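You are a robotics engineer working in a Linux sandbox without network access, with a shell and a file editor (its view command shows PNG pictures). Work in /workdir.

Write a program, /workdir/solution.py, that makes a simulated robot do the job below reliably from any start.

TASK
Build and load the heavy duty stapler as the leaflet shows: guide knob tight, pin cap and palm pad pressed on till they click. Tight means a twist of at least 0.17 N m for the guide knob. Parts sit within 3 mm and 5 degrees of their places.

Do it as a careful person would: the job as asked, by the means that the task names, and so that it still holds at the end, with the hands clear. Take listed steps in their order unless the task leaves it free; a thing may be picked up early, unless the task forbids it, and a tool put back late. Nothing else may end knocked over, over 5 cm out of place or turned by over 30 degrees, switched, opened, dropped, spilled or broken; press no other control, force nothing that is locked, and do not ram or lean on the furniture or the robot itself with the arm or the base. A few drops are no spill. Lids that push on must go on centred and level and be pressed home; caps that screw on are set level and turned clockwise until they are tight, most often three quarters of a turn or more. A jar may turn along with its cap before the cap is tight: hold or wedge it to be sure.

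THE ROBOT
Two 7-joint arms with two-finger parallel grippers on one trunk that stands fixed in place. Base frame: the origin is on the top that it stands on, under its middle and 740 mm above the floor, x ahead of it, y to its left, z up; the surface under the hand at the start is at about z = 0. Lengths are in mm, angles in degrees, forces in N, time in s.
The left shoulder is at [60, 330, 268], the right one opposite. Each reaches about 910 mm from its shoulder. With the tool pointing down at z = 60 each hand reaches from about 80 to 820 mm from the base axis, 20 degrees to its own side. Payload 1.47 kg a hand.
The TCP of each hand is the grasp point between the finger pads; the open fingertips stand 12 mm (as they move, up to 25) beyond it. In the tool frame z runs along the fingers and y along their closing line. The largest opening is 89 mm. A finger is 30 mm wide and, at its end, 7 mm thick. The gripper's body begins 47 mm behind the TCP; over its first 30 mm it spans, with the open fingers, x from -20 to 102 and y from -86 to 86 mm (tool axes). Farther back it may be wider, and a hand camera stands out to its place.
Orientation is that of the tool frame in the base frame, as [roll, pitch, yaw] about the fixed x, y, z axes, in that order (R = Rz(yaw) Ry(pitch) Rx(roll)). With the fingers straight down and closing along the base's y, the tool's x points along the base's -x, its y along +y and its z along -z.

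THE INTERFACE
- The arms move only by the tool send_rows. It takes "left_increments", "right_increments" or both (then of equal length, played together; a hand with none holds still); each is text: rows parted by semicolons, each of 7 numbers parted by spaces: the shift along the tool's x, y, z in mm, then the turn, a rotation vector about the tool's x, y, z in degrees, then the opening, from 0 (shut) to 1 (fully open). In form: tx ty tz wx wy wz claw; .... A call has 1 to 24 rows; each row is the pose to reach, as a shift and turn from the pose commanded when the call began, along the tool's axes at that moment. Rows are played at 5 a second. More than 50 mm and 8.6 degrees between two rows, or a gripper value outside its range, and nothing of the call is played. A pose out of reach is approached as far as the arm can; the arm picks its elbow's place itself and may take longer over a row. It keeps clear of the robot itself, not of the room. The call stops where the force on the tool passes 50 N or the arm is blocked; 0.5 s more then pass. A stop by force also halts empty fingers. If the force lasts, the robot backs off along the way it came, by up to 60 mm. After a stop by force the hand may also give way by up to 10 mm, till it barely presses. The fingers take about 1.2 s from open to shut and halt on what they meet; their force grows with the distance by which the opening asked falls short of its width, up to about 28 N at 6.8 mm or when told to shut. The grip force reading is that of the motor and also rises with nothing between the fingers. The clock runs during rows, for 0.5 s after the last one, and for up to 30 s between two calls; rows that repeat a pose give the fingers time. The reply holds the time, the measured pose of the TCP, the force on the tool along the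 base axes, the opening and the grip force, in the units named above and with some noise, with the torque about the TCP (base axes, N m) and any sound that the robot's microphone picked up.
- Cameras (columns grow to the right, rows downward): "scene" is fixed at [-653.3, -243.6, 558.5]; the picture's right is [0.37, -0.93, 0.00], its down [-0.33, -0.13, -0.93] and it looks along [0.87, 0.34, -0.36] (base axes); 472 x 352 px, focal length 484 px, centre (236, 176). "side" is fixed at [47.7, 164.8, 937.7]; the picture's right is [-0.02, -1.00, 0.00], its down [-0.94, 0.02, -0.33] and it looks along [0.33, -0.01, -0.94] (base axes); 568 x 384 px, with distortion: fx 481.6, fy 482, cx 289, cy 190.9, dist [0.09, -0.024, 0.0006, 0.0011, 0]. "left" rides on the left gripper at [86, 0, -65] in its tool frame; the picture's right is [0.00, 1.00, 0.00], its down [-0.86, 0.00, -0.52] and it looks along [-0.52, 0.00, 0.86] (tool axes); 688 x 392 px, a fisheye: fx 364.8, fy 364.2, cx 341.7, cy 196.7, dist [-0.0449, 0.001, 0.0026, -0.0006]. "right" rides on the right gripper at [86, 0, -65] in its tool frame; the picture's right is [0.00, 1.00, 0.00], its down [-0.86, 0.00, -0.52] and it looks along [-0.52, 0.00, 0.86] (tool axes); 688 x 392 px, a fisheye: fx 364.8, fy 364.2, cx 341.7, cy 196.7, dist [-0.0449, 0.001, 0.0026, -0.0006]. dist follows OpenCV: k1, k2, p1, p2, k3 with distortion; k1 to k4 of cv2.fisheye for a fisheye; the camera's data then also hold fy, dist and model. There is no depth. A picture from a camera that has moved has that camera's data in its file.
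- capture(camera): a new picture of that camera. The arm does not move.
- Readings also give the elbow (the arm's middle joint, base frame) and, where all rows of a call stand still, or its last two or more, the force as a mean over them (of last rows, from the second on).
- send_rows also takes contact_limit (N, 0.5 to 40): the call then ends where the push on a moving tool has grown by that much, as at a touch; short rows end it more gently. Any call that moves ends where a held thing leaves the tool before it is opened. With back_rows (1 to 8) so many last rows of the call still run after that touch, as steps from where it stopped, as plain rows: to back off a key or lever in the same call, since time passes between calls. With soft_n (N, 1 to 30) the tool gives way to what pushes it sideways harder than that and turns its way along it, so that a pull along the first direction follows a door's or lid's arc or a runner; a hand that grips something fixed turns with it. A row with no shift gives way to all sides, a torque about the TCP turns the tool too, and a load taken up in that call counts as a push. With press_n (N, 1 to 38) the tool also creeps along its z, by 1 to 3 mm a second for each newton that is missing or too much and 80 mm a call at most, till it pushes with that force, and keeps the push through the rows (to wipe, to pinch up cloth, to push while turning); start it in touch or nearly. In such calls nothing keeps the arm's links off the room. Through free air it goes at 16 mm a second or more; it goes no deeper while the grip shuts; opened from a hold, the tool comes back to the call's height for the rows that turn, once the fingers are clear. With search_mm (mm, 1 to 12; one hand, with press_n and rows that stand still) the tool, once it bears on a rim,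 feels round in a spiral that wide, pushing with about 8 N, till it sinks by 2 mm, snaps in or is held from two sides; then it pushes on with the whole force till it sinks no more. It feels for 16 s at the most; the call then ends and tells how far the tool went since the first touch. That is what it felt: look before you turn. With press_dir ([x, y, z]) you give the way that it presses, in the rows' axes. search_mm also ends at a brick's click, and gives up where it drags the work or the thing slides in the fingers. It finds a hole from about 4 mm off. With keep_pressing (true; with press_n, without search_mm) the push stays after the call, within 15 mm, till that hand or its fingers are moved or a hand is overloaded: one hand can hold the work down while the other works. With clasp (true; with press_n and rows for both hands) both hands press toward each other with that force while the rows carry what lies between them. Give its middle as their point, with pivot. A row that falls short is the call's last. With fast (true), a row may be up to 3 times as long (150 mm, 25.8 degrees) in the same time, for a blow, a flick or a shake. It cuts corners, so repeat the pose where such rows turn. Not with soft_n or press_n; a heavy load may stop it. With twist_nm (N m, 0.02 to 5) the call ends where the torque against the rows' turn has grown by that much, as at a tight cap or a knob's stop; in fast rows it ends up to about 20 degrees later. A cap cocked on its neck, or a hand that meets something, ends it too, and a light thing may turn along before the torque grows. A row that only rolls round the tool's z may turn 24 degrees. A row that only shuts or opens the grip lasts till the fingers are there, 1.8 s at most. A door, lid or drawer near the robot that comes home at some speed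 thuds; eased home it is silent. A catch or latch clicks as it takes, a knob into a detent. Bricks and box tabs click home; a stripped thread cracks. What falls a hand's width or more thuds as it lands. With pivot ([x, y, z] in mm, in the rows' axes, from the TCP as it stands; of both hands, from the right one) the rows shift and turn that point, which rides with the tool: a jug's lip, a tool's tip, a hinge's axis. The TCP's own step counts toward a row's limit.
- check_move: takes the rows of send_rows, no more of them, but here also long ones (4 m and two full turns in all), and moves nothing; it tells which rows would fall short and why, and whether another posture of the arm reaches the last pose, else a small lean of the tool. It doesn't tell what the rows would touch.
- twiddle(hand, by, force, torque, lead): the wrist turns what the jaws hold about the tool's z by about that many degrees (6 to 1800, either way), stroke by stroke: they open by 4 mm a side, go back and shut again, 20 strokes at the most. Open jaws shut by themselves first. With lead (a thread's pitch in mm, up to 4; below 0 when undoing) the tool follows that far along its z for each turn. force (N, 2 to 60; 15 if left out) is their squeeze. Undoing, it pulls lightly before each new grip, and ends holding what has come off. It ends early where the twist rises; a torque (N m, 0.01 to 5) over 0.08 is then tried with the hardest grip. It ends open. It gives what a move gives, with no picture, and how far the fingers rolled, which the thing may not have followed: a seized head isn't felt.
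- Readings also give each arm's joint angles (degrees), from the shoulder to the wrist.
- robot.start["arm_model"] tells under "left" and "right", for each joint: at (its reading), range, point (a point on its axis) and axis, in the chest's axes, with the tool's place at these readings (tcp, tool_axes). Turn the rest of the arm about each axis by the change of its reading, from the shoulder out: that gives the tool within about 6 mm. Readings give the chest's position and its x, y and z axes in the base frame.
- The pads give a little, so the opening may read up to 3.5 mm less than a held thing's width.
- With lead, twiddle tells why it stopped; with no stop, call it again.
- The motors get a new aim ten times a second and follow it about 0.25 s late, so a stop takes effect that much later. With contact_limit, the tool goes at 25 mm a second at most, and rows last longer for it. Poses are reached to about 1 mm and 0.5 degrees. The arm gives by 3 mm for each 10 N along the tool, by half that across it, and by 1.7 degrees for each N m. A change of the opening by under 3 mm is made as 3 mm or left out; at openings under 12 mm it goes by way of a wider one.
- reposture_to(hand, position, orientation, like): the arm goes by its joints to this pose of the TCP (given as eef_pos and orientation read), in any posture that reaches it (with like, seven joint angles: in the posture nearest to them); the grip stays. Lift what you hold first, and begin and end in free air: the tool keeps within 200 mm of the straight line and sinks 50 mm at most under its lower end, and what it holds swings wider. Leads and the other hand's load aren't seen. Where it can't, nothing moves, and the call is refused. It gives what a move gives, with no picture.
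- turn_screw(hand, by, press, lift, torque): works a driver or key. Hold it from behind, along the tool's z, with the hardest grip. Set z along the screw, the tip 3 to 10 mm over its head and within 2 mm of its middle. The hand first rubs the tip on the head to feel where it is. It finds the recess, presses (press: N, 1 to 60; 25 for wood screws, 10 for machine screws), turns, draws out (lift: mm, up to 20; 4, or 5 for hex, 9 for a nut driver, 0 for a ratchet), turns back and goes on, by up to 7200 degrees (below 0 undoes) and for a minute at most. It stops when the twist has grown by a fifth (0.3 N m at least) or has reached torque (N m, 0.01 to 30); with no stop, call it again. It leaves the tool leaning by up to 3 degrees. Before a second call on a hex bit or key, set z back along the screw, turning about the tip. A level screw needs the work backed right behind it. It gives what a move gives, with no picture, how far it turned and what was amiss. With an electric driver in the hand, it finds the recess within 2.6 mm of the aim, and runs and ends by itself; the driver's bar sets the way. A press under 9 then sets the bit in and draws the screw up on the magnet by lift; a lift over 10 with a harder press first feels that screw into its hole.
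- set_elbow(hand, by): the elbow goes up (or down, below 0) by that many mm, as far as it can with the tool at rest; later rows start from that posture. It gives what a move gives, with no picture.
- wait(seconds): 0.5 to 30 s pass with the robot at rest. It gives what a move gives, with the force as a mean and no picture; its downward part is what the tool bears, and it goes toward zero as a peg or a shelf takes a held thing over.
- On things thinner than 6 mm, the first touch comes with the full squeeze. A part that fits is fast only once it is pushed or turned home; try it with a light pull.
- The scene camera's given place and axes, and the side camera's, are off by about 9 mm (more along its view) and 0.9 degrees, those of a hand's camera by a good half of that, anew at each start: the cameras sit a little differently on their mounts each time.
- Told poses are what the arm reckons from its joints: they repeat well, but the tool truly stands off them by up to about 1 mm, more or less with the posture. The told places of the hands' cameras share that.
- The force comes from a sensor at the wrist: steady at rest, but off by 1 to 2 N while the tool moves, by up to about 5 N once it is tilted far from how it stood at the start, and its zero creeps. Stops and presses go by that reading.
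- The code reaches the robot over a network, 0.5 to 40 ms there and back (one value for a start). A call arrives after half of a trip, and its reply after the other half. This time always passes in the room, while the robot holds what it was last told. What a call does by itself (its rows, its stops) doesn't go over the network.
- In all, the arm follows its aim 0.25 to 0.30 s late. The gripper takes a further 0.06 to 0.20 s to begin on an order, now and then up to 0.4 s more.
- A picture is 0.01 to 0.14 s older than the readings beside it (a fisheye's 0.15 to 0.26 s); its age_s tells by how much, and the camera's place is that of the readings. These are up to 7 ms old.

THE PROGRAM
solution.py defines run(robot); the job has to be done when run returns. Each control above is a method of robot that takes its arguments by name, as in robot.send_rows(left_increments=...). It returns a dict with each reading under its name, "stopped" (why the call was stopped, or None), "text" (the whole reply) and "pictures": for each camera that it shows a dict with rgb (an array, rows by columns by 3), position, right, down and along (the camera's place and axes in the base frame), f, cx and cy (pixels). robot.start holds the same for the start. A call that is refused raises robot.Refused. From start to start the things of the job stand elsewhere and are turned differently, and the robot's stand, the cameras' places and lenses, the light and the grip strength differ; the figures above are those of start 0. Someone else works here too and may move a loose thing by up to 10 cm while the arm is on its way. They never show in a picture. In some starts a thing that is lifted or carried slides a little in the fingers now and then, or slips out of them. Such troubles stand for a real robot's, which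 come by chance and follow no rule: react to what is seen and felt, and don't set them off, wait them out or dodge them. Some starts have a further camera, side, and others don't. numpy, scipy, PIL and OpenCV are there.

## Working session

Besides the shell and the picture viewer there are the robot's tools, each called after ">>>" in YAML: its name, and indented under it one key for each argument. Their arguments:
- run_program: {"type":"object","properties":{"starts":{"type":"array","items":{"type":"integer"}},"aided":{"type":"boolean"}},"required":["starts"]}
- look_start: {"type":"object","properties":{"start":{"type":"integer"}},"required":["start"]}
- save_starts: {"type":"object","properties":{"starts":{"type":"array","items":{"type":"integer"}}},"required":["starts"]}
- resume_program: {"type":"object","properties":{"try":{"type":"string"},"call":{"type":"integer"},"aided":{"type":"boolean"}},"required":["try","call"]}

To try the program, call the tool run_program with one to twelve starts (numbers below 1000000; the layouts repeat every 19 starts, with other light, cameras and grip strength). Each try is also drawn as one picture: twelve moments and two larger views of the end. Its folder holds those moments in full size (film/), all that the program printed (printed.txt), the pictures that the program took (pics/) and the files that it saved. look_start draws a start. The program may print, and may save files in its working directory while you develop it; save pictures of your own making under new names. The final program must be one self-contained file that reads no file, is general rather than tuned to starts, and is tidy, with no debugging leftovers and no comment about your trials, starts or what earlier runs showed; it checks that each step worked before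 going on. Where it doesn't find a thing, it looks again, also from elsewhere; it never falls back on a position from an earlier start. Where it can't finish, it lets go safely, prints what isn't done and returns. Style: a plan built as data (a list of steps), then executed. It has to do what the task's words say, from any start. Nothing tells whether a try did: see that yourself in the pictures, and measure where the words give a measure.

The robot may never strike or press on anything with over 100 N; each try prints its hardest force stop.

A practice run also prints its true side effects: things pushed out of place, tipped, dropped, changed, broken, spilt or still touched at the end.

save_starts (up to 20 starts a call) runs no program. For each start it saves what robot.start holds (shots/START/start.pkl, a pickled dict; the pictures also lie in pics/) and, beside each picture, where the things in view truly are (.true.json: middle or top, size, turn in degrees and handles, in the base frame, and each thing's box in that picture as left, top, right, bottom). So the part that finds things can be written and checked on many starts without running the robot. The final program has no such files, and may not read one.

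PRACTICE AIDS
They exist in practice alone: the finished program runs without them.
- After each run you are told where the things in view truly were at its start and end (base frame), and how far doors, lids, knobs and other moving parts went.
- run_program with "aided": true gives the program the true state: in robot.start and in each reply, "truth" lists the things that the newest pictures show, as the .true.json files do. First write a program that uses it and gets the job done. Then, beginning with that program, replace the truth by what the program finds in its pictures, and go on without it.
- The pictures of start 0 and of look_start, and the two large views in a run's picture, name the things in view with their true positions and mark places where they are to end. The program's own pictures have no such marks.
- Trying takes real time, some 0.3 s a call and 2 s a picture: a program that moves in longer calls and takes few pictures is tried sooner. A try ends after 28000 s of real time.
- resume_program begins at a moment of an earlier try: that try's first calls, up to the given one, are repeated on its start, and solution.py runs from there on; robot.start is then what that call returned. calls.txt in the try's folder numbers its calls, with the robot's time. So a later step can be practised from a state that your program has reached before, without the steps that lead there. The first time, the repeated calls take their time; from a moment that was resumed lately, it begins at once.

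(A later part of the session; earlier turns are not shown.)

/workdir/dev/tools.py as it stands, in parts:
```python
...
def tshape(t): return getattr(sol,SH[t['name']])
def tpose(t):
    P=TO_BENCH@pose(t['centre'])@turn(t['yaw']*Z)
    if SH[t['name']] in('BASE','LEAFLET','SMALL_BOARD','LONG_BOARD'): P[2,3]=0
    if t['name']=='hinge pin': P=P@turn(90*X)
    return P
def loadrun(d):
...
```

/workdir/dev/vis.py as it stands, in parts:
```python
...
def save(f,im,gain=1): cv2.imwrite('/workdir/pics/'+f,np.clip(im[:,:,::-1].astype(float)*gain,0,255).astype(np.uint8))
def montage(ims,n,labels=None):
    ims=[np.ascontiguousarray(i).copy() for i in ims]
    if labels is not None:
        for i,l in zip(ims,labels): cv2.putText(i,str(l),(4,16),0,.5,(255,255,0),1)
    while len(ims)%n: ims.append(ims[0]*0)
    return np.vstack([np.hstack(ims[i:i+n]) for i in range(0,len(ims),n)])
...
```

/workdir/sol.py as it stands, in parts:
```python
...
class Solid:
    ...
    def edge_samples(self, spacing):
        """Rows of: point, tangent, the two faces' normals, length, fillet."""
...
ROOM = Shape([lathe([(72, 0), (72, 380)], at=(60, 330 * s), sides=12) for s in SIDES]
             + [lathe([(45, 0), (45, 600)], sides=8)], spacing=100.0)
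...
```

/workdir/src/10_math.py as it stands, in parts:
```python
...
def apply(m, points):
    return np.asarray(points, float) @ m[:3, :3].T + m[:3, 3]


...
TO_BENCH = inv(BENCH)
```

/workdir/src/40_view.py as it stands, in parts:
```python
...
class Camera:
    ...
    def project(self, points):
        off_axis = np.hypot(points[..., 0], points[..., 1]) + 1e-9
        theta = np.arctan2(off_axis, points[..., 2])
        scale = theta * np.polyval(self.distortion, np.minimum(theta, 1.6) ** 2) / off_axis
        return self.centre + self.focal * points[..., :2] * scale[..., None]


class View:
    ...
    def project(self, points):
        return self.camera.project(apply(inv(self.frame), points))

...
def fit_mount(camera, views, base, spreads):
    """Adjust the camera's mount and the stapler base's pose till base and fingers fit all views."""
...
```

```bash
cd /workdir; cat dev/c4.py dev/tools.py dev/vis.py dev/build.sh; cat dev/lib0.py
```

```text
from tools import *
def err(sh,P,tr):
    ts=[t for t in tr if tshape(t) is sh]; t=min(ts,key=lambda t:norm(P[:2,3]-tpose(t)[:2,3])); Q=tpose(t)
    return '%s ang %.1f tilt %.0f/%d'%((P[:3,3]-Q[:3,3]).round(1),sh.apart(P,Q)[1] if t['tilt']==0 else -1,angle(P[:3,2],Z),t['tilt'])
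for s in map(int,sys.argv[1:]):
    cam,V,tr=loadrun(f'007_start{s}'); S=V[:8]
    P=grid(np.arange(-750,-100,10),np.arange(-130,0,10),[0])
    cam.table=np.median(np.vstack([tones_of(v.rgb)[r[k],c[k]] for v in S for k,c,r in [v.among([]).sees(P)]]),0)[:2]
    W=[(ROOM,TO_BENCH)]; print('==',s,cam.table)
    for nm in 'BASE LEAFLET SMALL_BOARD LONG_BOARD LEVER MAGAZINE GUIDE PAD PUSHER STRIP STRIP KNOB CAP PIN ANVIL SPRING'.split():
        sh=getattr(sol,nm); t=time.time(); big=sh.radius>100; flat=nm in('BASE','LEAFLET','SMALL_BOARD','LONG_BOARD')
        m=find(sh,S,W,(-800,-170,2),(-20,400,45 if flat or not big else 85),6 if flat else 4,not flat,20 if big else 4)
        P=m[0][1]
        if sh is BASE: P=fit_mount(cam,S,P,(14,12,10,8,8,6,6,5,5,5,4,3,3,2,2,1.5,1.5,1.2,1.2))
        print('%-11s %.2f e%.2f p%.2f n%d'%(nm,m[0][0],*m[0][2:4],len(m)),err(sh,P,tr),'next %.2f'%max([x[0] for x in m if norm(x[1][:3,3]-P[:3,3])>20]+[-1]),'%.1fs'%(time.time()-t))
        W.append((sh,P))
    save('m%d.png'%s,montage([overlay(v,W[1:],size=688,half=344,centre=(344,196))[148:-148] for v in (S[2],S[4])],2))
import sys; sys.path.insert(0,'/workdir'); sys.path.insert(0,'/workdir/dev')
import pickle,glob,time,re
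import sol
from sol import *
from vis import save,montage,pack,load
np.set_printoptions(suppress=True,precision=2,linewidth=170)
def calviews(run):
    """views with bundle-adjusted poses"""
    C=pickle.load(open(f'/workdir/dev/cal_{run}_left.pkl','rb'))
    log=[l for l in pickle.load(open(glob.glob(f'/workdir/runs/{run}*/log.pkl')[0],'rb')) if l.get('cam','left')=='left']
    V=[]
    for c,l in zip(C,log):
        tool=pose(l['left_eef_pos'],Rotation.from_euler('xyz',l['left_orientation'],degrees=True).as_matrix())
        V.append(View(Camera(c,tool),c['rgb'],tool,l['left_gripper_width']))
    return V
def overlay(v,items,size=240,half=None,gam=.8,centre=None):
    sh,P=items[0][:2]; px=v.project(apply(P,sh.corners)); c=(px.min(0)+px.max(0))/2 if centre is None else np.array(centre); h=half or (px.max(0)-px.min(0)).max()*.6+6
    s=size/2/h; im=cv2.warpAffine(v.rgb,np.array([[s,0,size/2-s*c[0]],[0,s,size/2-s*c[1]]]),(size,size),flags=cv2.INTER_CUBIC)
    im=(255*(im/255)**gam).astype(np.uint8)
    for k,(sh,P) in enumerate(items):
        p=sh.outline(apply(inv(P),v.eye))[0]
        for u in ((v.project(apply(P,p))-c)*s+size/2).round().astype(int):
            if 0<=u.min() and u.max()<size-1: im[u[1]:u[1]+1+(size>300),u[0]:u[0]+1+(size>300)]=[(0,255,0),(255,0,255),(0,255,255)][min(k,2)]
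    return im
def parfit(make,p0,cases,spreads=(3,2,1.5,1.2,1.2,1.2),leeway=(5,5,5,10,10,10),prior=2.):
    """cases: list of [pose,views,blockers]; fits shape parameters (dict) and the poses"""
    from scipy.spatial import cKDTree
    names=list(p0); p=np.array([p0[n] for n in names],float); n=len(p); ps=p.copy(); P0=[c[0] for c in cases]
    for sp in spreads:
        S=make(**dict(zip(names,p))); D=[make(**dict(zip(names,p+.02*e))) for e in np.eye(n)]
        N=n+6*len(cases); pr=np.r_[np.full(n,prior),np.tile(3/np.square(leeway),len(cases))]; A=np.diag(pr)
        b=pr*np.r_[ps-p,np.concatenate([step_between(c[0],q) for c,q in zip(cases,P0)])]; res=[]
        for k,(P,V,Bl) in enumerate(cases):
            for v in V:
                Q=v.tool@P if Bl=='tool' else P
                if Bl=='tool': v.blockers=[]
                m=v.match_edges(S,Q,() if Bl=='tool' else Bl,sp)
                if not m: continue
                J=np.zeros((len(m.points),N)); J[:,n+6*k:n+6*k+6]=m.jacobian(Q[:3,3])@np.kron(np.eye(2),v.tool[:3,:3] if Bl=='tool' else np.eye(3))
                for i,d in enumerate(D):
                    q=apply(Q,d.outline(apply(inv(Q),v.eye))[0]); ds,j=cKDTree(q).query(m.points)
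                    J[:,i]=dot(q[j]-m.points,m.rates)/.02*(ds<.06)
                W=J.T*m.weights(sp); A+=W@J; b+=W@m.offsets; res+=list(m.offsets[m.strengths>.3])
        x=np.linalg.solve(A,b); p+=x[:n]
        for k,c in enumerate(cases): c[0]=nudged(c[0],x[n+6*k:n+6*k+6])
    sd=np.sqrt(np.diag(inv(A)))[:n]
    print(' '.join('%s=%.2f(%.2f)'%t for t in zip(names,p,sd)),'med|r| %.2f'%np.median(np.abs(res)))
    return make(**dict(zip(names,p)))
def desc(P): return '%s yaw %.2f tilt %.2f'%(P[:3,3].round(2),heading(P[:3,0]),angle(P[:3,2],Z))
SH={'stapler base':'BASE','anvil':'ANVIL','paper guide':'GUIDE','guide knob':'KNOB','return spring':'SPRING','staple magazine':'MAGAZINE','copper staple strip':'STRIP','sprung pusher':'PUSHER','stapler lever':'LEVER','hinge pin':'PIN','pin cap':'CAP','palm pad':'PAD','stapler leaflet':'LEAFLET','small parts board':'SMALL_BOARD','long parts board':'LONG_BOARD'}
def tshape(t): return getattr(sol,SH[t['name']])
def tpose(t):
    P=TO_BENCH@pose(t['centre'])@turn(t['yaw']*Z)
    if SH[t['name']] in('BASE','LEAFLET','SMALL_BOARD','LONG_BOARD'): P[2,3]=0
    if t['name']=='hinge pin': P=P@turn(90*X)
    return P
def loadrun(d):
    L=[l for l in pickle.load(open(f'/workdir/runs/{d}/log.pkl','rb')) if l['hand']=='left']
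    for l in L:
        if not l.get('bench'): l['tool']=TO_BENCH@l['tool']
    cam=Camera(L[0]['pic'],L[0]['tool']); V=[View(cam,l['pic']['rgb'],l['tool'],l['width']) for l in L]
    tr={}
    for l,v in zip(L,V):
        v.tag=l['tag']; v.truth=l['truth']
        if l['tag']=='survey':
            for t in l['truth']: tr[(t['name'],tuple(t['centre']))]=t
    return cam,V,list(tr.values())
import json,glob,numpy as np,cv2,sys
sys.path.insert(0,'/workdir/dev')
from lib0 import *
def load(f):
    f=f.replace('.png','').replace('.json','')
    c=json.load(open(f+'.json')); c={k:(np.array(v) if isinstance(v,list) else v) for k,v in c.items()}
    c['rgb']=cv2.imread(f+'.png')[:,:,::-1].copy(); return c
def project(c,P):
    q=(np.asarray(P,float)-c['position'])@np.array([c['right'],c['down'],c['along']]).T
    r=np.hypot(q[...,0],q[...,1])+1e-9; th=np.arctan2(r,q[...,2]); k=c['dist']; t2=th*th
    d=th*(1+t2*(k[0]+t2*(k[1]+t2*(k[2]+t2*k[3]))))/r
    return np.stack([c['cx']+c['f']*d*q[...,0],c['cy']+c['fy']*d*q[...,1]],-1)
def plane(c,o,ex,ey,w,h,s):
    u,v=np.meshgrid((np.arange(int(w*s))+.5)/s-w/2,(np.arange(int(h*s))+.5)/s-h/2)
    p=project(c,o+u[...,None]*ex+v[...,None]*ey).astype(np.float32)-.5
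    return cv2.remap(c['rgb'],p[...,0],p[...,1],cv2.INTER_CUBIC)
def save(f,im,gain=1): cv2.imwrite('/workdir/pics/'+f,np.clip(im[:,:,::-1].astype(float)*gain,0,255).astype(np.uint8))
def montage(ims,n,labels=None):
    ims=[np.ascontiguousarray(i).copy() for i in ims]
    if labels is not None:
        for i,l in zip(ims,labels): cv2.putText(i,str(l),(4,16),0,.5,(255,255,0),1)
    while len(ims)%n: ims.append(ims[0]*0)
    return np.vstack([np.hstack(ims[i:i+n]) for i in range(0,len(ims),n)])
def ortho(c,F,axis,val,ur,vr,s=6,gam=.75):
    """rectify onto plane axis=val of frame F. axis z: u=y, v=x(down); axis x: u=y, v=z(up); axis y: u=x, v=z(up)"""
    u=np.arange(ur[0],ur[1],1/s); v=np.arange(vr[0],vr[1],1/s)
    if axis!='z': v=v[::-1]
    U,V=np.meshgrid(u,v); W=U*0+val
    P=np.stack({'z':(V,U,W),'x':(W,U,V),'y':(U,W,V)}[axis],-1)
    cs=c if isinstance(c,list) else [c]; ims=[]
    for c in cs:
        p=project(c,ap(F,P)).astype(np.float32); ims.append(cv2.remap(c['rgb'],p[...,0],p[...,1],cv2.INTER_CUBIC))
    im=(255*(np.mean(ims,0)/255)**gam).astype(np.uint8)
    for a in range(int(np.ceil(ur[0]/5))*5,int(ur[1]),5):
        for b in range(int(np.ceil(vr[0]/5))*5,int(vr[1]),5):
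            i=np.argmin(abs(u-a)); j=np.argmin(abs(v-b)); big=a%10==0 and b%10==0
            cv2.circle(im,(int(i),int(j)),int(big),(0,255,0),-1)
    for a in range(int(np.ceil(ur[0]/10))*10,int(ur[1]),10): cv2.putText(im,str(a),(int(np.argmin(abs(u-a)))-10,11),0,.38,(255,0,0),1)
    for b in range(int(np.ceil(vr[0]/10))*10,int(vr[1]),10): cv2.putText(im,str(b),(0,int(np.argmin(abs(v-b)))+4),0,.38,(255,0,0),1)
    return im
def pack(*rows):
    R=[]
    for r in rows:
        h=max(i.shape[0] for i in r); R.append(np.hstack([np.pad(i,((0,h-i.shape[0]+3),(0,3),(0,0))) for i in r]))
    w=max(i.shape[1] for i in R); return np.vstack([np.pad(i,((0,0),(0,w-i.shape[1]),(0,0))) for i in R])
#!/bin/bash
# usage: build.sh [dev file appended]
cd /workdir; cat src/*.py > sol.py; cat sol.py "$@" > solution.py; python3 -c "import ast;ast.parse(open('solution.py').read())"
import numpy as np, cv2, pickle, time, os
from scipy.spatial.transform import Rotation as Rot

def rx(a): return Rot.from_euler('x',a,degrees=True).as_matrix()
def ry(a): return Rot.from_euler('y',a,degrees=True).as_matrix()
def rz(a): return Rot.from_euler('z',a,degrees=True).as_matrix()
def unit(v):
    v=np.asarray(v,float); return v/np.linalg.norm(v)
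def T(p=(0,0,0),R=None):
    M=np.eye(4); M[:3,3]=p
    if R is not None: M[:3,:3]=R
    return M
def ap(M,p): return np.asarray(p,float)@M[:3,:3].T+M[:3,3]
inv=np.linalg.inv
CAM=T([86,0,-65],np.array([[0,1,0],[-.856,0,-.517],[-.517,0,.856]]).T)
DOWN=np.diag([-1.,1,-1])
class Bot:
    def __init__(s,robot):
        s.r=robot; s.last=robot.start
        s.cmd={h:s.meas(h) for h in('left','right')}
        s.grip={h:(1.0 if s.last[h+'_gripper_width']>85 else 0.0 if s.last[h+'_gripper_force']>10 else s.last[h+'_gripper_width']/89) for h in('left','right')}
    def meas(s,h):
        return T(s.last[h+'_eef_pos'],Rot.from_euler('xyz',s.last[h+'_orientation'],degrees=True).as_matrix())
    def row(s,h,M,g,A=None):
        D=inv(s.cmd[h] if A is None else A)@M
        return ' '.join('%.3f'%v for v in [*D[:3,3],*Rot.from_matrix(D[:3,:3]).as_rotvec(degrees=True),g])
    def interp(s,A,B,mm=45,deg=8):
        w=Rot.from_matrix(A[:3,:3].T@B[:3,:3]).as_rotvec()
        n=max(1,int(np.ceil(max(np.linalg.norm(B[:3,3]-A[:3,3])/mm,np.degrees(np.linalg.norm(w))/deg))))
        return [T(A[:3,3]+(B[:3,3]-A[:3,3])*k/n,A[:3,:3]@Rot.from_rotvec(w*k/n).as_matrix()) for k in range(1,n+1)]
    def go(s,h,*Ms,g=None,mm=45,deg=8,hold=0,**kw):
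        if g is not None: s.grip[h]=g
        P=[];A=s.cmd[h]
        for M in Ms: P+=s.interp(A,M,mm,deg); A=M
        P+=[A]*hold
        for i in range(0,len(P),24):
            c=P[i:i+24]
            s.last=s.r.send_rows(**{h+'_increments':';'.join(s.row(h,M,s.grip[h]) for M in c)},**kw)
            s.cmd[h]=c[-1]
            if s.last['stopped']:
                s.cmd[h]=s.meas(h); break
        return s.last
    def err(s,h):
        D=inv(s.cmd[h])@s.meas(h)
        return D[:3,3].round(2),Rot.from_matrix(D[:3,:3]).as_rotvec(degrees=True).round(2)
    def check(s,h,*Ms):
        return s.r.check_move(**{h+'_increments':';'.join(s.row(h,M,s.grip[h]) for M in Ms)})
    def repo(s,h,M,like=None):
        kw={} if like is None else dict(like=list(map(float,like)))
        s.last=s.r.reposture_to(hand=h,position=M[:3,3].tolist(),orientation=Rot.from_matrix(M[:3,:3]).as_euler('xyz',degrees=True).tolist(),**kw)
        s.cmd[h]=M
        return s.last
    def cap(s,c):
        return s.r.capture(camera=c)
def look(eye,at,down):
    z=unit(np.asarray(at,float)-eye); x=unit(np.cross(down,z)); y=np.cross(z,x)
    M=T(eye,np.array([x,y,z]).T)@inv(CAM)
    M[:3,:3]=Rot.from_matrix(M[:3,:3]).as_matrix()
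    return M
def skew(a): return np.array([[0,-a[2],a[1]],[a[2],0,-a[0]],[-a[1],a[0],0]])
class Kin:
    def __init__(s,st,h):
        m=st['arm_model'][h]; c=np.array(st['chest position'])
        s.q0=np.array(m['at']); s.lim=np.array(m['range']); s.p=np.array(m['point'])+c; s.a=np.array([unit(a) for a in m['axis']])
        s.M=T(np.array(m['tcp'])+c,Rot.from_matrix(np.array(m['tool_axes']).T).as_matrix()); s.K=[skew(a) for a in s.a]; s.h=h
    def fk(s,q,full=False):
        A=np.eye(4); P=[];X=[]
        for i,t in enumerate(np.radians(q-s.q0)):
            P.append(ap(A,s.p[i])); X.append(A[:3,:3]@s.a[i])
            R=np.eye(3)+np.sin(t)*s.K[i]+(1-np.cos(t))*s.K[i]@s.K[i]
            A=A@T(s.p[i]-R@s.p[i],R)
        return (A@s.M,np.array(P),np.array(X)) if full else A@s.M
    def ik(s,M,q):
        q=np.array(q,float)
        for it in range(60):
            F,P,X=s.fk(q,True)
            e=np.r_[(M[:3,3]-F[:3,3])/300,Rot.from_matrix(M[:3,:3]@F[:3,:3].T).as_rotvec()]
            J=np.r_[np.cross(X,F[:3,3]-P).T/300,X.T]
            pull=np.zeros(7); pull[2]=-q[2]*.3
            pull+=np.clip(q,s.lim[:,0]+15,s.lim[:,1]-15)-q
            pull=np.radians(pull)*(it<45)
            d=pull+J.T@np.linalg.solve(J@J.T+1e-4*np.eye(6),e-J@pull)
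            q=np.clip(q+np.degrees(d)*min(1,.4/max(1e-9,abs(d).max())),s.lim[:,0]+1,s.lim[:,1]-1)
        return q,np.linalg.norm(e)
    def best(s,M):
        w=ap(M,[0,0,-270])-s.p[0]; az=np.degrees(np.arctan2(w[1],w[0]))*s.a[0][2]; o=[]
        for j7 in(-120,0,120):
            q,e=s.ik(M,[az,0,0,110,0,70,j7])
            if e<1e-3: o.append((abs(q[2])+.3*abs(q[4])+3*max(0,abs(q[6])-160),tuple(q)))
        return np.array(min(o)[1]) if o else None
```

```bash
cd /workdir; cat dev/x0.py; cat dev/x8.py; cat dev/e4.py; cat dev/lay.txt | head -45
```

```text
np.set_printoptions(suppress=True,precision=2,linewidth=170)
def reach(w): return np.sqrt(55**2-(w/2-9)**2)-30
class Ex(Bot):
    def __init__(s,robot):
        super().__init__(robot)
        st=robot.start if 'arm_model' in robot.start else pickle.load(open('/workdir/shots/5/start.pkl','rb'))
        s.K={h:Kin(st,h) for h in('left','right')}; s.F=np.eye(4); s.log=[]
    def jump(s,h,M):
        q=s.K[h].best(M); assert q is not None
        s.repo(h,M,q)
    def say(s,tag,h='left'):
        r=s.last; f=r.get(h+'_mean force',r[h+'_ft_force'])
        extra=[l for l in r['text'].split('\n') if not l.startswith(('left','right','chest','time'))]
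        print(tag,'t%.0f'%r['time_s'],ap(inv(s.F),r[h+'_eef_pos']),'f',np.array(f)@s.F[:3,:3],'tq',np.array(r[h+'_torque'])@s.F[:3,:3],'w',r[h+'_gripper_width'],r[h+'_gripper_force'],'|'.join(extra).replace('the force on the tool changed by as much as was asked; the commanded pose now lies on the row\'s line, as far along as the tool got','TOUCH')[:300])
    def truth(s,*names,h='left'):
        p=s.cap(h); s.log.append(dict(tag=names,hand=h,pic=p['pictures'][h],tool=s.meas(h),width=s.last[h+'_gripper_width'],truth=p.get('truth')))
        pickle.dump(s.log,open('log.pkl','wb'))
        for t in p.get('truth',[]):
            if any(n in t['name'] for n in names): print('   ',t['name'],ap(inv(s.F),t['centre']).round(1),'yaw',t['yaw'],'tilt',t['tilt'],{k:v for k,v in t.items() if k not in('name','centre','yaw','tilt','size','foot_top_z')})
    def pick(s,c,az,w,tipz,el=0,safe=170):
        R=rz(az)@ry(el)@DOWN; G=T(np.array([c[0],c[1],tipz])-R[:,2]*reach(w),R)
        s.jump('left',T([0,0,safe-G[2,3]])@G)
        s.go('left',T([0,0,30])@G,G,g=min(1,(w+14)/89)); s.go('left',G,g=0); s.say('grip')
        s.go('left',T([0,0,25])@G,mm=10); s.go('left',T([0,0,safe-G[2,3]])@G,hold=3); s.say('lifted')
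        return G
    def place(s,G,w,name,above=14,safe=170,limit=4,release=True):
        s.jump('left',T([0,0,safe-G[2,3]])@G)
        s.go('left',T([0,0,above])@G,hold=3); s.say('hover'); s.truth(name)
        s.go('left',T([0,0,-2])@G,mm=2,contact_limit=limit); s.say('down (aim z %.1f)'%G[2,3])
        if release: s.release(w,name,safe)
    def release(s,w,name,safe=170):
        s.go('left',s.cmd['left'],g=(w+6)/89); s.go('left',T([0,0,40])@s.cmd['left']); s.truth(name,'base')
        s.go('left',T([0,0,safe-s.cmd['left'][2,3]])@s.cmd['left'])
def run(robot):
    b=Ex(robot); B=b.F=T([350,134,0],rz(-139.1)); S=lambda *v:T(B[:3,:3]@np.array(v,float)); ax=B[:3,0]
    b.go('left',b.cmd['left'],g=.3); b.go('left',S(-4.5,0,-1)@b.cmd['left']); b.go('left',b.cmd['left'],g=0); b.truth('cap','hinge')
    b.last=robot.wait(seconds=1); f0=np.array(b.last['left_mean force']); g0=np.array(b.last['right_mean force']); L0=b.cmd['left']; R0=b.cmd['right']; pr=b.meas('right')[:3,3]; ML=b.meas('left')
    def both(L,R,n=3):
        b.last=robot.send_rows(left_increments=';'.join([b.row('left',L,0)]*n),right_increments=';'.join([b.row('right',R,0)]*n)); b.cmd['left']=L; b.cmd['right']=R
    lat=lambda v:v-ax*(v@ax)
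    for k in range(30):
        g=np.array(b.last['right_mean force'])-g0; M=b.meas('left'); C=b.cmd['left']
        L=T(C[:3,3]+1.6*ax+1.5*lat(ML[:3,3]-M[:3,3]),ML[:3,:3]@M[:3,:3].T@C[:3,:3])
        both(L,T(-1.5*ax+.25*lat(g))@b.cmd['right'])
        b.say('R%s %s'%((np.array(b.last['right_mean force'])@B[:3,:3]).round(0),Rot.from_matrix(b.meas('left')[:3,:3]@L0[:3,:3].T).as_rotvec(degrees=True).round(1)))
        if 'heard' in b.last or np.linalg.norm(b.last['left_mean force'])>38: break
    print(b.last.get('heard'))
    b.truth('cap','hinge','base')
    both(L0,R0); b.say('back'); b.truth('cap','hinge','base')
    b.go('left',b.cmd['left'],g=.35); b.go('right',S(15,0,5)@b.cmd['right']); b.go('left',S(-25,0,10)@b.cmd['left']); b.truth('cap','hinge')
def run(robot):
    b=Bot(robot); K={h:Kin(robot.start,h) for h in('left','right')}
    log=[]; truth={}
    def jump(h,M):
        q=K[h].best(M)
        if q is None: print('noik'); return False
        try: r=b.repo(h,M,q)
        except robot.Refused as e: print('refused',e); return False
        return True
    def eye(p,az,el):
        R=rz(az)@ry(el)@DOWN
        return T(np.asarray(p)-R@CAM[:3,3],R)
    def cap(h,tag):
        b.last=r=robot.wait(seconds=.5); p=b.cap(h)
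        for t in p['truth']: truth[(t['name'],tuple(t['centre']))]=t
        log.append(dict(tag=tag,hand=h,pic=p['pictures'][h],tool=b.meas(h),width=r[h+'_gripper_width'],truth=p['truth']))
    W=T(R=rz(-135))
    jump('right',T([200,-200,420],rz(0)@DOWN))
    for p,az,el in [((-620,60,330),-135,20),((-560,230,330),-135,25),((-420,130,330),-135,15),((-200,130,330),-135,28),((-340,230,330),-225,12),((-540,200,330),-225,15),((-440,40,330),-300,15),((-250,130,330),-315,10)]:
        if jump('left',eye(ap(W,p),az,el)): cap('left','survey')
    for t in list(truth.values()):
        if t['name'] in('anvil','paper guide','return spring','guide knob','copper staple strip','sprung pusher','pin cap'):
            c=np.array(t['centre']); az=-225 if ap(inv(W),c)[1]>170 else -135
            for k,(o,el) in enumerate([((80,-60,140),0),((15,0,160),15),((80,60,140),0)]):
                M=eye(c+rz(az)@DOWN@np.array([o[0],o[1],-o[2]]),az,el)
                if k==0: jump('left',T([0,0,90])@M)
                b.go('left',M); cap('left',(t['name'],t['centre']))
            b.go('left',T([0,0,90])@M)
    pickle.dump(log,open('log.pkl','wb'))
== start 0 [410.1, 482.5, 340.6] [-180.0, 0.0, -180.0] [390.4, 35.3, 353.6] [180.0, 0.0, -180.0] [0.0, 0.1, 267.9] {'scene': (352, 472, 3), 'right': (392, 688, 3), 'left': (392, 688, 3), 'side': (384, 568, 3)}
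  anvil                [396.0, 464.0, 5.0] [36.0, 26.0, 10.0] -57.0 0 [0.0, 10.0] | rel [-279. -184.] 74.0 
  copper staple strip  [505.0, 416.0, 16.0] [13.0, 45.0, 20.0] -33.0 15 [0.0, 31.0] | rel [-314.  -70.] 98.0 
  copper staple strip  [516.0, 354.0, 18.0] [13.0, 45.0, 20.0] -135.0 0 [8.0, 28.0] | rel [-274.  -21.] -4.0 
  guide knob           [453.0, 162.0, 20.0] [25.0, 25.0, 24.0] 78.0 0 [8.0, 32.0] | rel [-88.  57.] -151.0 
  hinge pin            [383.0, 333.0, 24.0] [18.0, 18.0, 71.0] -45.0 90 [14.0, 34.0] | rel [-171. -108.] 86.0 
  long parts board     [223.0, 32.0, 13.0] [130.0, 280.0, 26.0] -135.0 0 [0.0, 26.0] | rel [161. -31.] -4.0 
  palm pad             [432.0, 296.0, 16.0] [38.0, 38.0, 16.0] 84.0 0 [8.0, 24.0] | rel [-176.  -47.] -145.0 
  paper guide          [557.0, 270.0, 23.0] [80.0, 28.0, 24.0] -135.0 0 [11.0, 35.0] | rel [-238.   65.] -4.0 
  pin cap              [424.0, 222.0, 16.0] [20.0, 20.0, 16.0] -135.0 0 [8.0, 24.0] | rel [-114.   -4.] -4.0 
  return spring        [537.0, 162.0, 9.0] [19.0, 19.0, 36.0] -134.0 90 [-4.0, 21.0] | rel [-143.  121.] -3.0 
  small parts board    [460.0, 297.0, 13.0] [210.0, 230.0, 25.0] -135.0 0 [0.0, 25.0] | rel [-195.  -26.] -4.0 
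  sprung pusher        [506.0, 280.0, 19.0] [13.0, 72.0, 21.0] 144.0 0 [8.0, 29.0] | rel [-212.   20.] -85.0 
  staple magazine      [243.0, 51.0, 30.0] [22.0, 270.0, 32.0] -135.0 0 [14.0, 46.0] | rel [133. -28.] -4.0 
  stapler base         [352.0, 133.0, 42.0] [72.0, 280.0, 84.0] -131.0 0 [0.0, 84.0] | rel [0. 0.] 0.0 
  stapler leaflet      [550.0, -52.0, 133.0] [420.0, 193.0, 265.0] -134.0 0 [0.0, 265.0] | rel [ 10. 271.] -3.0 
  stapler lever        [196.0, 9.0, 48.0] [33.0, 276.0, 63.0] -135.0 0 [17.0, 80.0] | rel [196. -36.] -4.0 
== start 1 [441.1, 478.2, 328.5] [-179.9, 0.0, -180.0] [458.3, 64.6, 250.5] [180.0, 0.0, 180.0] [0.1, -0.1, 267.9] {'scene': (352, 472, 3), 'right': (392, 688, 3), 'left': (392, 688, 3), 'side': (384, 568, 3)}
  anvil                [511.0, 464.0, 5.0] [36.0, 26.0, 10.0] -98.0 0 [0.0, 10.0] | rel [-359. -130.] 40.0 
  copper staple strip  [480.0, 391.0, 18.0] [13.0, 45.0, 20.0] -65.0 0 [8.0, 28.0] | rel [-287.  -96.] 73.0 
  copper staple strip  [562.0, 368.0, 6.0] [13.0, 45.0, 20.0] -147.0 90 [0.0, 13.0] | rel [-333.  -25.] -9.0 
  guide knob           [495.0, 341.0, 20.0] [25.0, 25.0, 24.0] 111.0 0 [8.0, 32.0] | rel [-265.  -49.] -111.0 
  hinge pin            [383.0, 333.0, 24.0] [18.0, 18.0, 71.0] -45.0 90 [14.0, 34.0] | rel [-176. -118.] 93.0 
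  long parts board     [223.0, 32.0, 13.0] [130.0, 280.0, 26.0] -135.0 0 [0.0, 26.0] | rel [144.  -2.] 3.0 
  palm pad             [386.0, 263.0, 16.0] [38.0, 38.0, 16.0] -135.0 0 [8.0, 24.0] | rel [-132.  -64.] 3.0 
  paper guide          [590.0, 289.0, 20.0] [80.0, 28.0, 24.0] -10.0 15 [0.0, 41.0] | rel [-301.   53.] 128.0 
  pin cap              [448.0, 239.0, 16.0] [20.0, 20.0, 16.0] -108.0 0 [8.0, 24.0] | rel [-162.   -5.] 30.0 
  return spring        [537.0, 239.0, 26.0] [19.0, 19.0, 36.0] -167.0 0 [8.0, 44.0] | rel [-228.   55.] -29.0 
  small parts board    [460.0, 297.0, 13.0] [210.0, 230.0, 25.0] -135.0 0 [0.0, 25.0] | rel [-210.  -40.] 3.0 
  sprung pusher        [457.0, 176.0, 18.0] [13.0, 72.0, 21.0] 165.0 2 [7.0, 30.0] | rel [-126.   48.] -57.0 
  staple magazine      [243.0, 51.0, 30.0] [22.0, 270.0, 32.0] -135.0 0 [14.0, 46.0] | rel [116.  -2.] 3.0 
  stapler base         [331.0, 127.0, 42.0] [72.0, 280.0, 84.0] -138.0 0 [0.0, 84.0] | rel [0. 0.] 0.0 
  stapler leaflet      [505.0, -81.0, 133.0] [420.0, 193.0, 265.0] -139.0 0 [0.0, 265.0] | rel [ 10. 271.] -1.0 
  stapler lever        [196.0, 9.0, 48.0] [33.0, 276.0, 63.0] -135.0 0 [17.0, 80.0] | rel [179.  -3.] 3.0 
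== start 2 [357.2, 531.3, 336.3] [-180.0, 0.0, 179.9] [463.3, 9.7, 329.2] [-179.9, 0.1, -180.0] [0.1, 0.0, 268.0] {'scene': (352, 472, 3), 'right': (392, 688, 3), 'left': (392, 688, 3), 'side': (384, 568, 3)}
  anvil                [424.0, 430.0, 12.0] [36.0, 26.0, 10.0] 124.0 21 [0.0, 24.0] | rel [-290. -130.] -106.0 
  copper staple strip  [482.0, 320.0, 18.0] [13.0, 45.0, 20.0] -135.0 0 [8.0, 28.0] | rel [-243.  -15.] -5.0 
  copper staple strip  [556.0, 343.0, 18.0] [13.0, 45.0, 20.0] -43.0 0 [8.0, 28.0] | rel [-309.   27.] 87.0 
  guide knob           [437.0, 153.0, 11.0] [25.0, 25.0, 24.0] 172.0 68 [-9.0, 31.0] | rel [-86.  58.] -58.0 
  hinge pin            [383.0, 333.0, 24.0] [18.0, 18.0, 71.0] -45.0 90 [14.0, 34.0] | rel [-190.  -99.] 85.0 
  long parts board     [223.0, 32.0, 13.0] [130.0, 280.0, 26.0] -135.0 0 [0.0, 26.0] | rel [144. -28.] -5.0 
  palm pad             [386.0, 263.0, 16.0] [38.0, 38.0, 16.0] -135.0 0 [8.0, 24.0] | rel [-138.  -52.] -5.0 
  paper guide          [626.0, 290.0, 14.0] [80.0, 28.0, 24.0] 74.0 90 [0.0, 28.0] | rel [-313.  115.] -156.0 
  pin cap              [418.0, 207.0, 16.0] [20.0, 20.0, 16.0] 142.0 0 [8.0, 24.0] | rel [-116.    9.] -88.0 
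  return spring        [505.0, 181.0, 26.0] [19.0, 19.0, 36.0] -168.0 0 [8.0, 44.0] | rel [-152.   92.] -38.0 
```

```bash
cd /workdir; bash dev/build.sh; cd dev; time python3 c4.py 2
```

```text
== 2 [0.19 0.36]
BASE        0.75 e0.31 p0.84 n2 [ 0.6  0.5 -0. ] ang 0.7 tilt 0/0 next -1.00 2.4s
LEAFLET     0.48 e0.07 p0.79 n2 [-112.1  113.4    0. ] ang 90.1 tilt 0/0 next 0.33 0.3s
SMALL_BOARD 0.85 e0.51 p0.63 n2 [ 0.8  0.2 -1.3] ang 179.8 tilt 0/0 next -1.00 0.5s
LONG_BOARD  0.54 e0.45 p0.13 n2 [ 1.8 -0.6 -0.5] ang 0.1 tilt 0/0 next -1.00 0.4s
LEVER       0.99 e0.66 p0.65 n11 [ 1.3 -0.4 -0.3] ang 0.3 tilt 0/0 next 0.33 3.3s
MAGAZINE    0.28 e0.11 p0.68 n6 [-38.4 304.9  41.8] ang 53.1 tilt 50/0 next 0.22 2.1s
GUIDE       0.93 e0.52 p0.83 n8 [1.3 1.2 0.3] ang -1.0 tilt 90/90 next 0.59 1.2s
PAD         1.11 e0.73 p0.71 n18 [ 0.6  0.5 -0. ] ang 0.6 tilt 0/0 next -1.00 1.5s
PUSHER      0.82 e0.50 p0.60 n17 [ 0.5  1.1 -0.5] ang 0.3 tilt 0/0 next 0.44 1.7s
STRIP       0.75 e0.40 p0.65 n20 [ 0.6  1.3 -0. ] ang 0.2 tilt 0/0 next 0.35 1.4s
STRIP       0.83 e0.55 p0.51 n17 [ 0.8  1.1 -0.1] ang 0.1 tilt 0/0 next -1.00 1.4s
KNOB        0.57 e0.23 p0.71 n16 [2.6 1.  1. ] ang -1.0 tilt 180/68 next -1.00 1.4s
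CAP         0.33 e0.10 p0.48 n16 [176.2 229.   -6. ] ang 90.0 tilt 90/0 next 0.22 0.9s
PIN         0.66 e0.26 p0.74 n12 [307.6  54.6  -9.2] ang -1.0 tilt 84/90 next 0.61 1.1s
ANVIL       0.45 e0.22 p0.59 n6 [399.3 250.7  30.6] ang -1.0 tilt 79/21 next -1.00 0.7s
SPRING      0.94 e0.52 p0.79 n12 [ 1.3  0.3 -0. ] ang 0.3 tilt 0/0 next 0.53 0.9s
real	0m22.150s
user	0m28.971s
sys	0m0.459s
```

View /workdir/pics/m2.png

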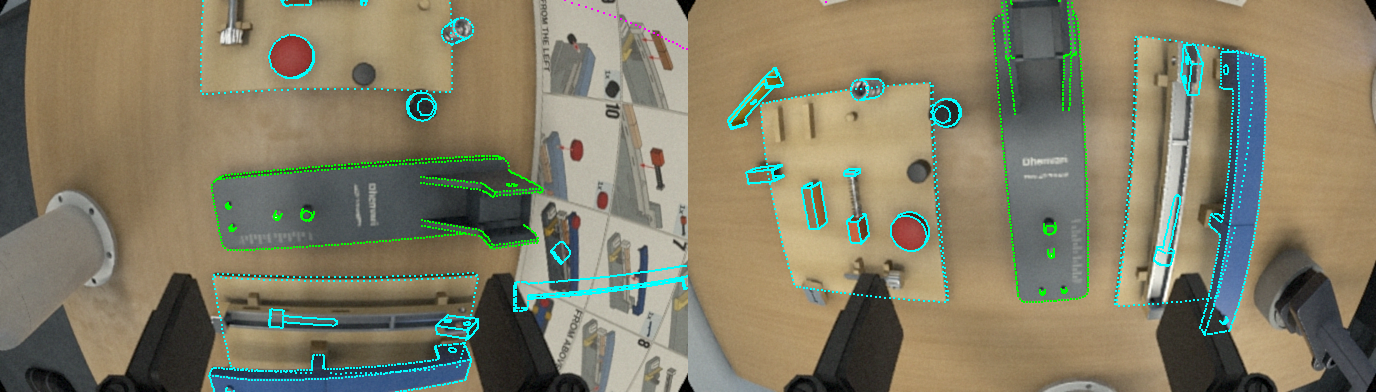

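```bash
cd /workdir/dev; cat > c5.py <<'E'
from tools import *
cam,V,tr=loadrun('007_start2'); S=V[:8]
T={t['name']:t for t in tr}
B=fit_mount(cam,S,tpose(T['stapler base']),(14,12,10,8,8,6,6,5,5,5,4,3,3,2,2,1.5,1.5,1.2,1.2))
def wire(v,bodies):
    im=(255*(v.rgb/255)**.8).astype(np.uint8)
    for sh,P in bodies:
        for s in sh.solids:
            for u in v.project(apply(P,np.array([r[:3] for r in s.edge_samples(4)]))).round().astype(int):
                if 0<=u[0]<688 and 0<=u[1]<392: im[u[1],u[0]]=(0,255,0)
    return im
W=[(ROOM,TO_BENCH)]+[(tshape(T[n]),tpose(T[n])) for n in('stapler leaflet',)]
save('m.png',montage([wire(S[k],W) for k in (1,3,5,7)],2))
E
python3 c5.py; grep leaflet lay.txt | cut -c24-
```

```text
[550.0, -52.0, 133.0] [420.0, 193.0, 265.0] -134.0 0 [0.0, 265.0] | rel [ 10. 271.] -3.0 
[505.0, -81.0, 133.0] [420.0, 193.0, 265.0] -139.0 0 [0.0, 265.0] | rel [ 10. 271.] -1.0 
[536.0, -58.0, 133.0] [420.0, 193.0, 265.0] -135.0 0 [0.0, 265.0] | rel [ 12. 269.] -5.0 
[499.0, -90.0, 133.0] [420.0, 193.0, 265.0] -137.0 0 [0.0, 265.0] | rel [ 59. 270.] -1.0 
[518.0, -64.0, 133.0] [420.0, 193.0, 265.0] -135.0 0 [0.0, 265.0] | rel [ 65. 268.] -7.0 
[507.0, -84.0, 133.0] [420.0, 193.0, 265.0] -132.0 0 [0.0, 265.0] | rel [ 18. 268.] 8.0 
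[535.0, -45.0, 133.0] [420.0, 193.0, 265.0] -131.0 0 [0.0, 265.0] | rel [  8. 269.] 1.0 
[551.0, -35.0, 133.0] [420.0, 193.0, 265.0] -133.0 0 [0.0, 265.0] | rel [-50. 257.] 4.0 
[537.0, -61.0, 133.0] [420.0, 193.0, 265.0] -133.0 0 [0.0, 265.0] | rel [  4. 270.] 5.0 
[566.0, -17.0, 133.0] [420.0, 193.0, 265.0] -139.0 0 [0.0, 265.0] | rel [-37. 276.] -8.0 
[504.0, -80.0, 133.0] [420.0, 193.0, 265.0] -136.0 0 [0.0, 265.0] | rel [ 16. 267.] 2.0 
[620.0, 21.0, 133.0] [420.0, 193.0, 265.0] -133.0 0 [0.0, 265.0] | rel [-114.  269.] 5.0 
[490.0, -107.0, 133.0] [420.0, 193.0, 265.0] -137.0 0 [0.0, 265.0] | rel [ -8. 275.] 3.0 
[556.0, -25.0, 133.0] [420.0, 193.0, 265.0] -135.0 0 [0.0, 265.0] | rel [ -6. 258.] -2.0 
[591.0, -7.0, 133.0] [420.0, 193.0, 265.0] -136.0 0 [0.0, 265.0] | rel [-34. 292.] -8.0 
[577.0, -4.0, 133.0] [420.0, 193.0, 265.0] -134.0 0 [0.0, 265.0] | rel [-58. 266.] -1.0 
[542.0, -44.0, 133.0] [420.0, 193.0, 265.0] -135.0 0 [0.0, 265.0] | rel [-10. 268.] -3.0 
[521.0, -73.0, 133.0] [420.0, 193.0, 265.0] -133.0 0 [0.0, 265.0] | rel [ 46. 267.] 1.0 
[565.0, -13.0, 133.0] [420.0, 193.0, 265.0] -138.0 0 [0.0, 265.0] | rel [-56. 271.] -2.0 
```

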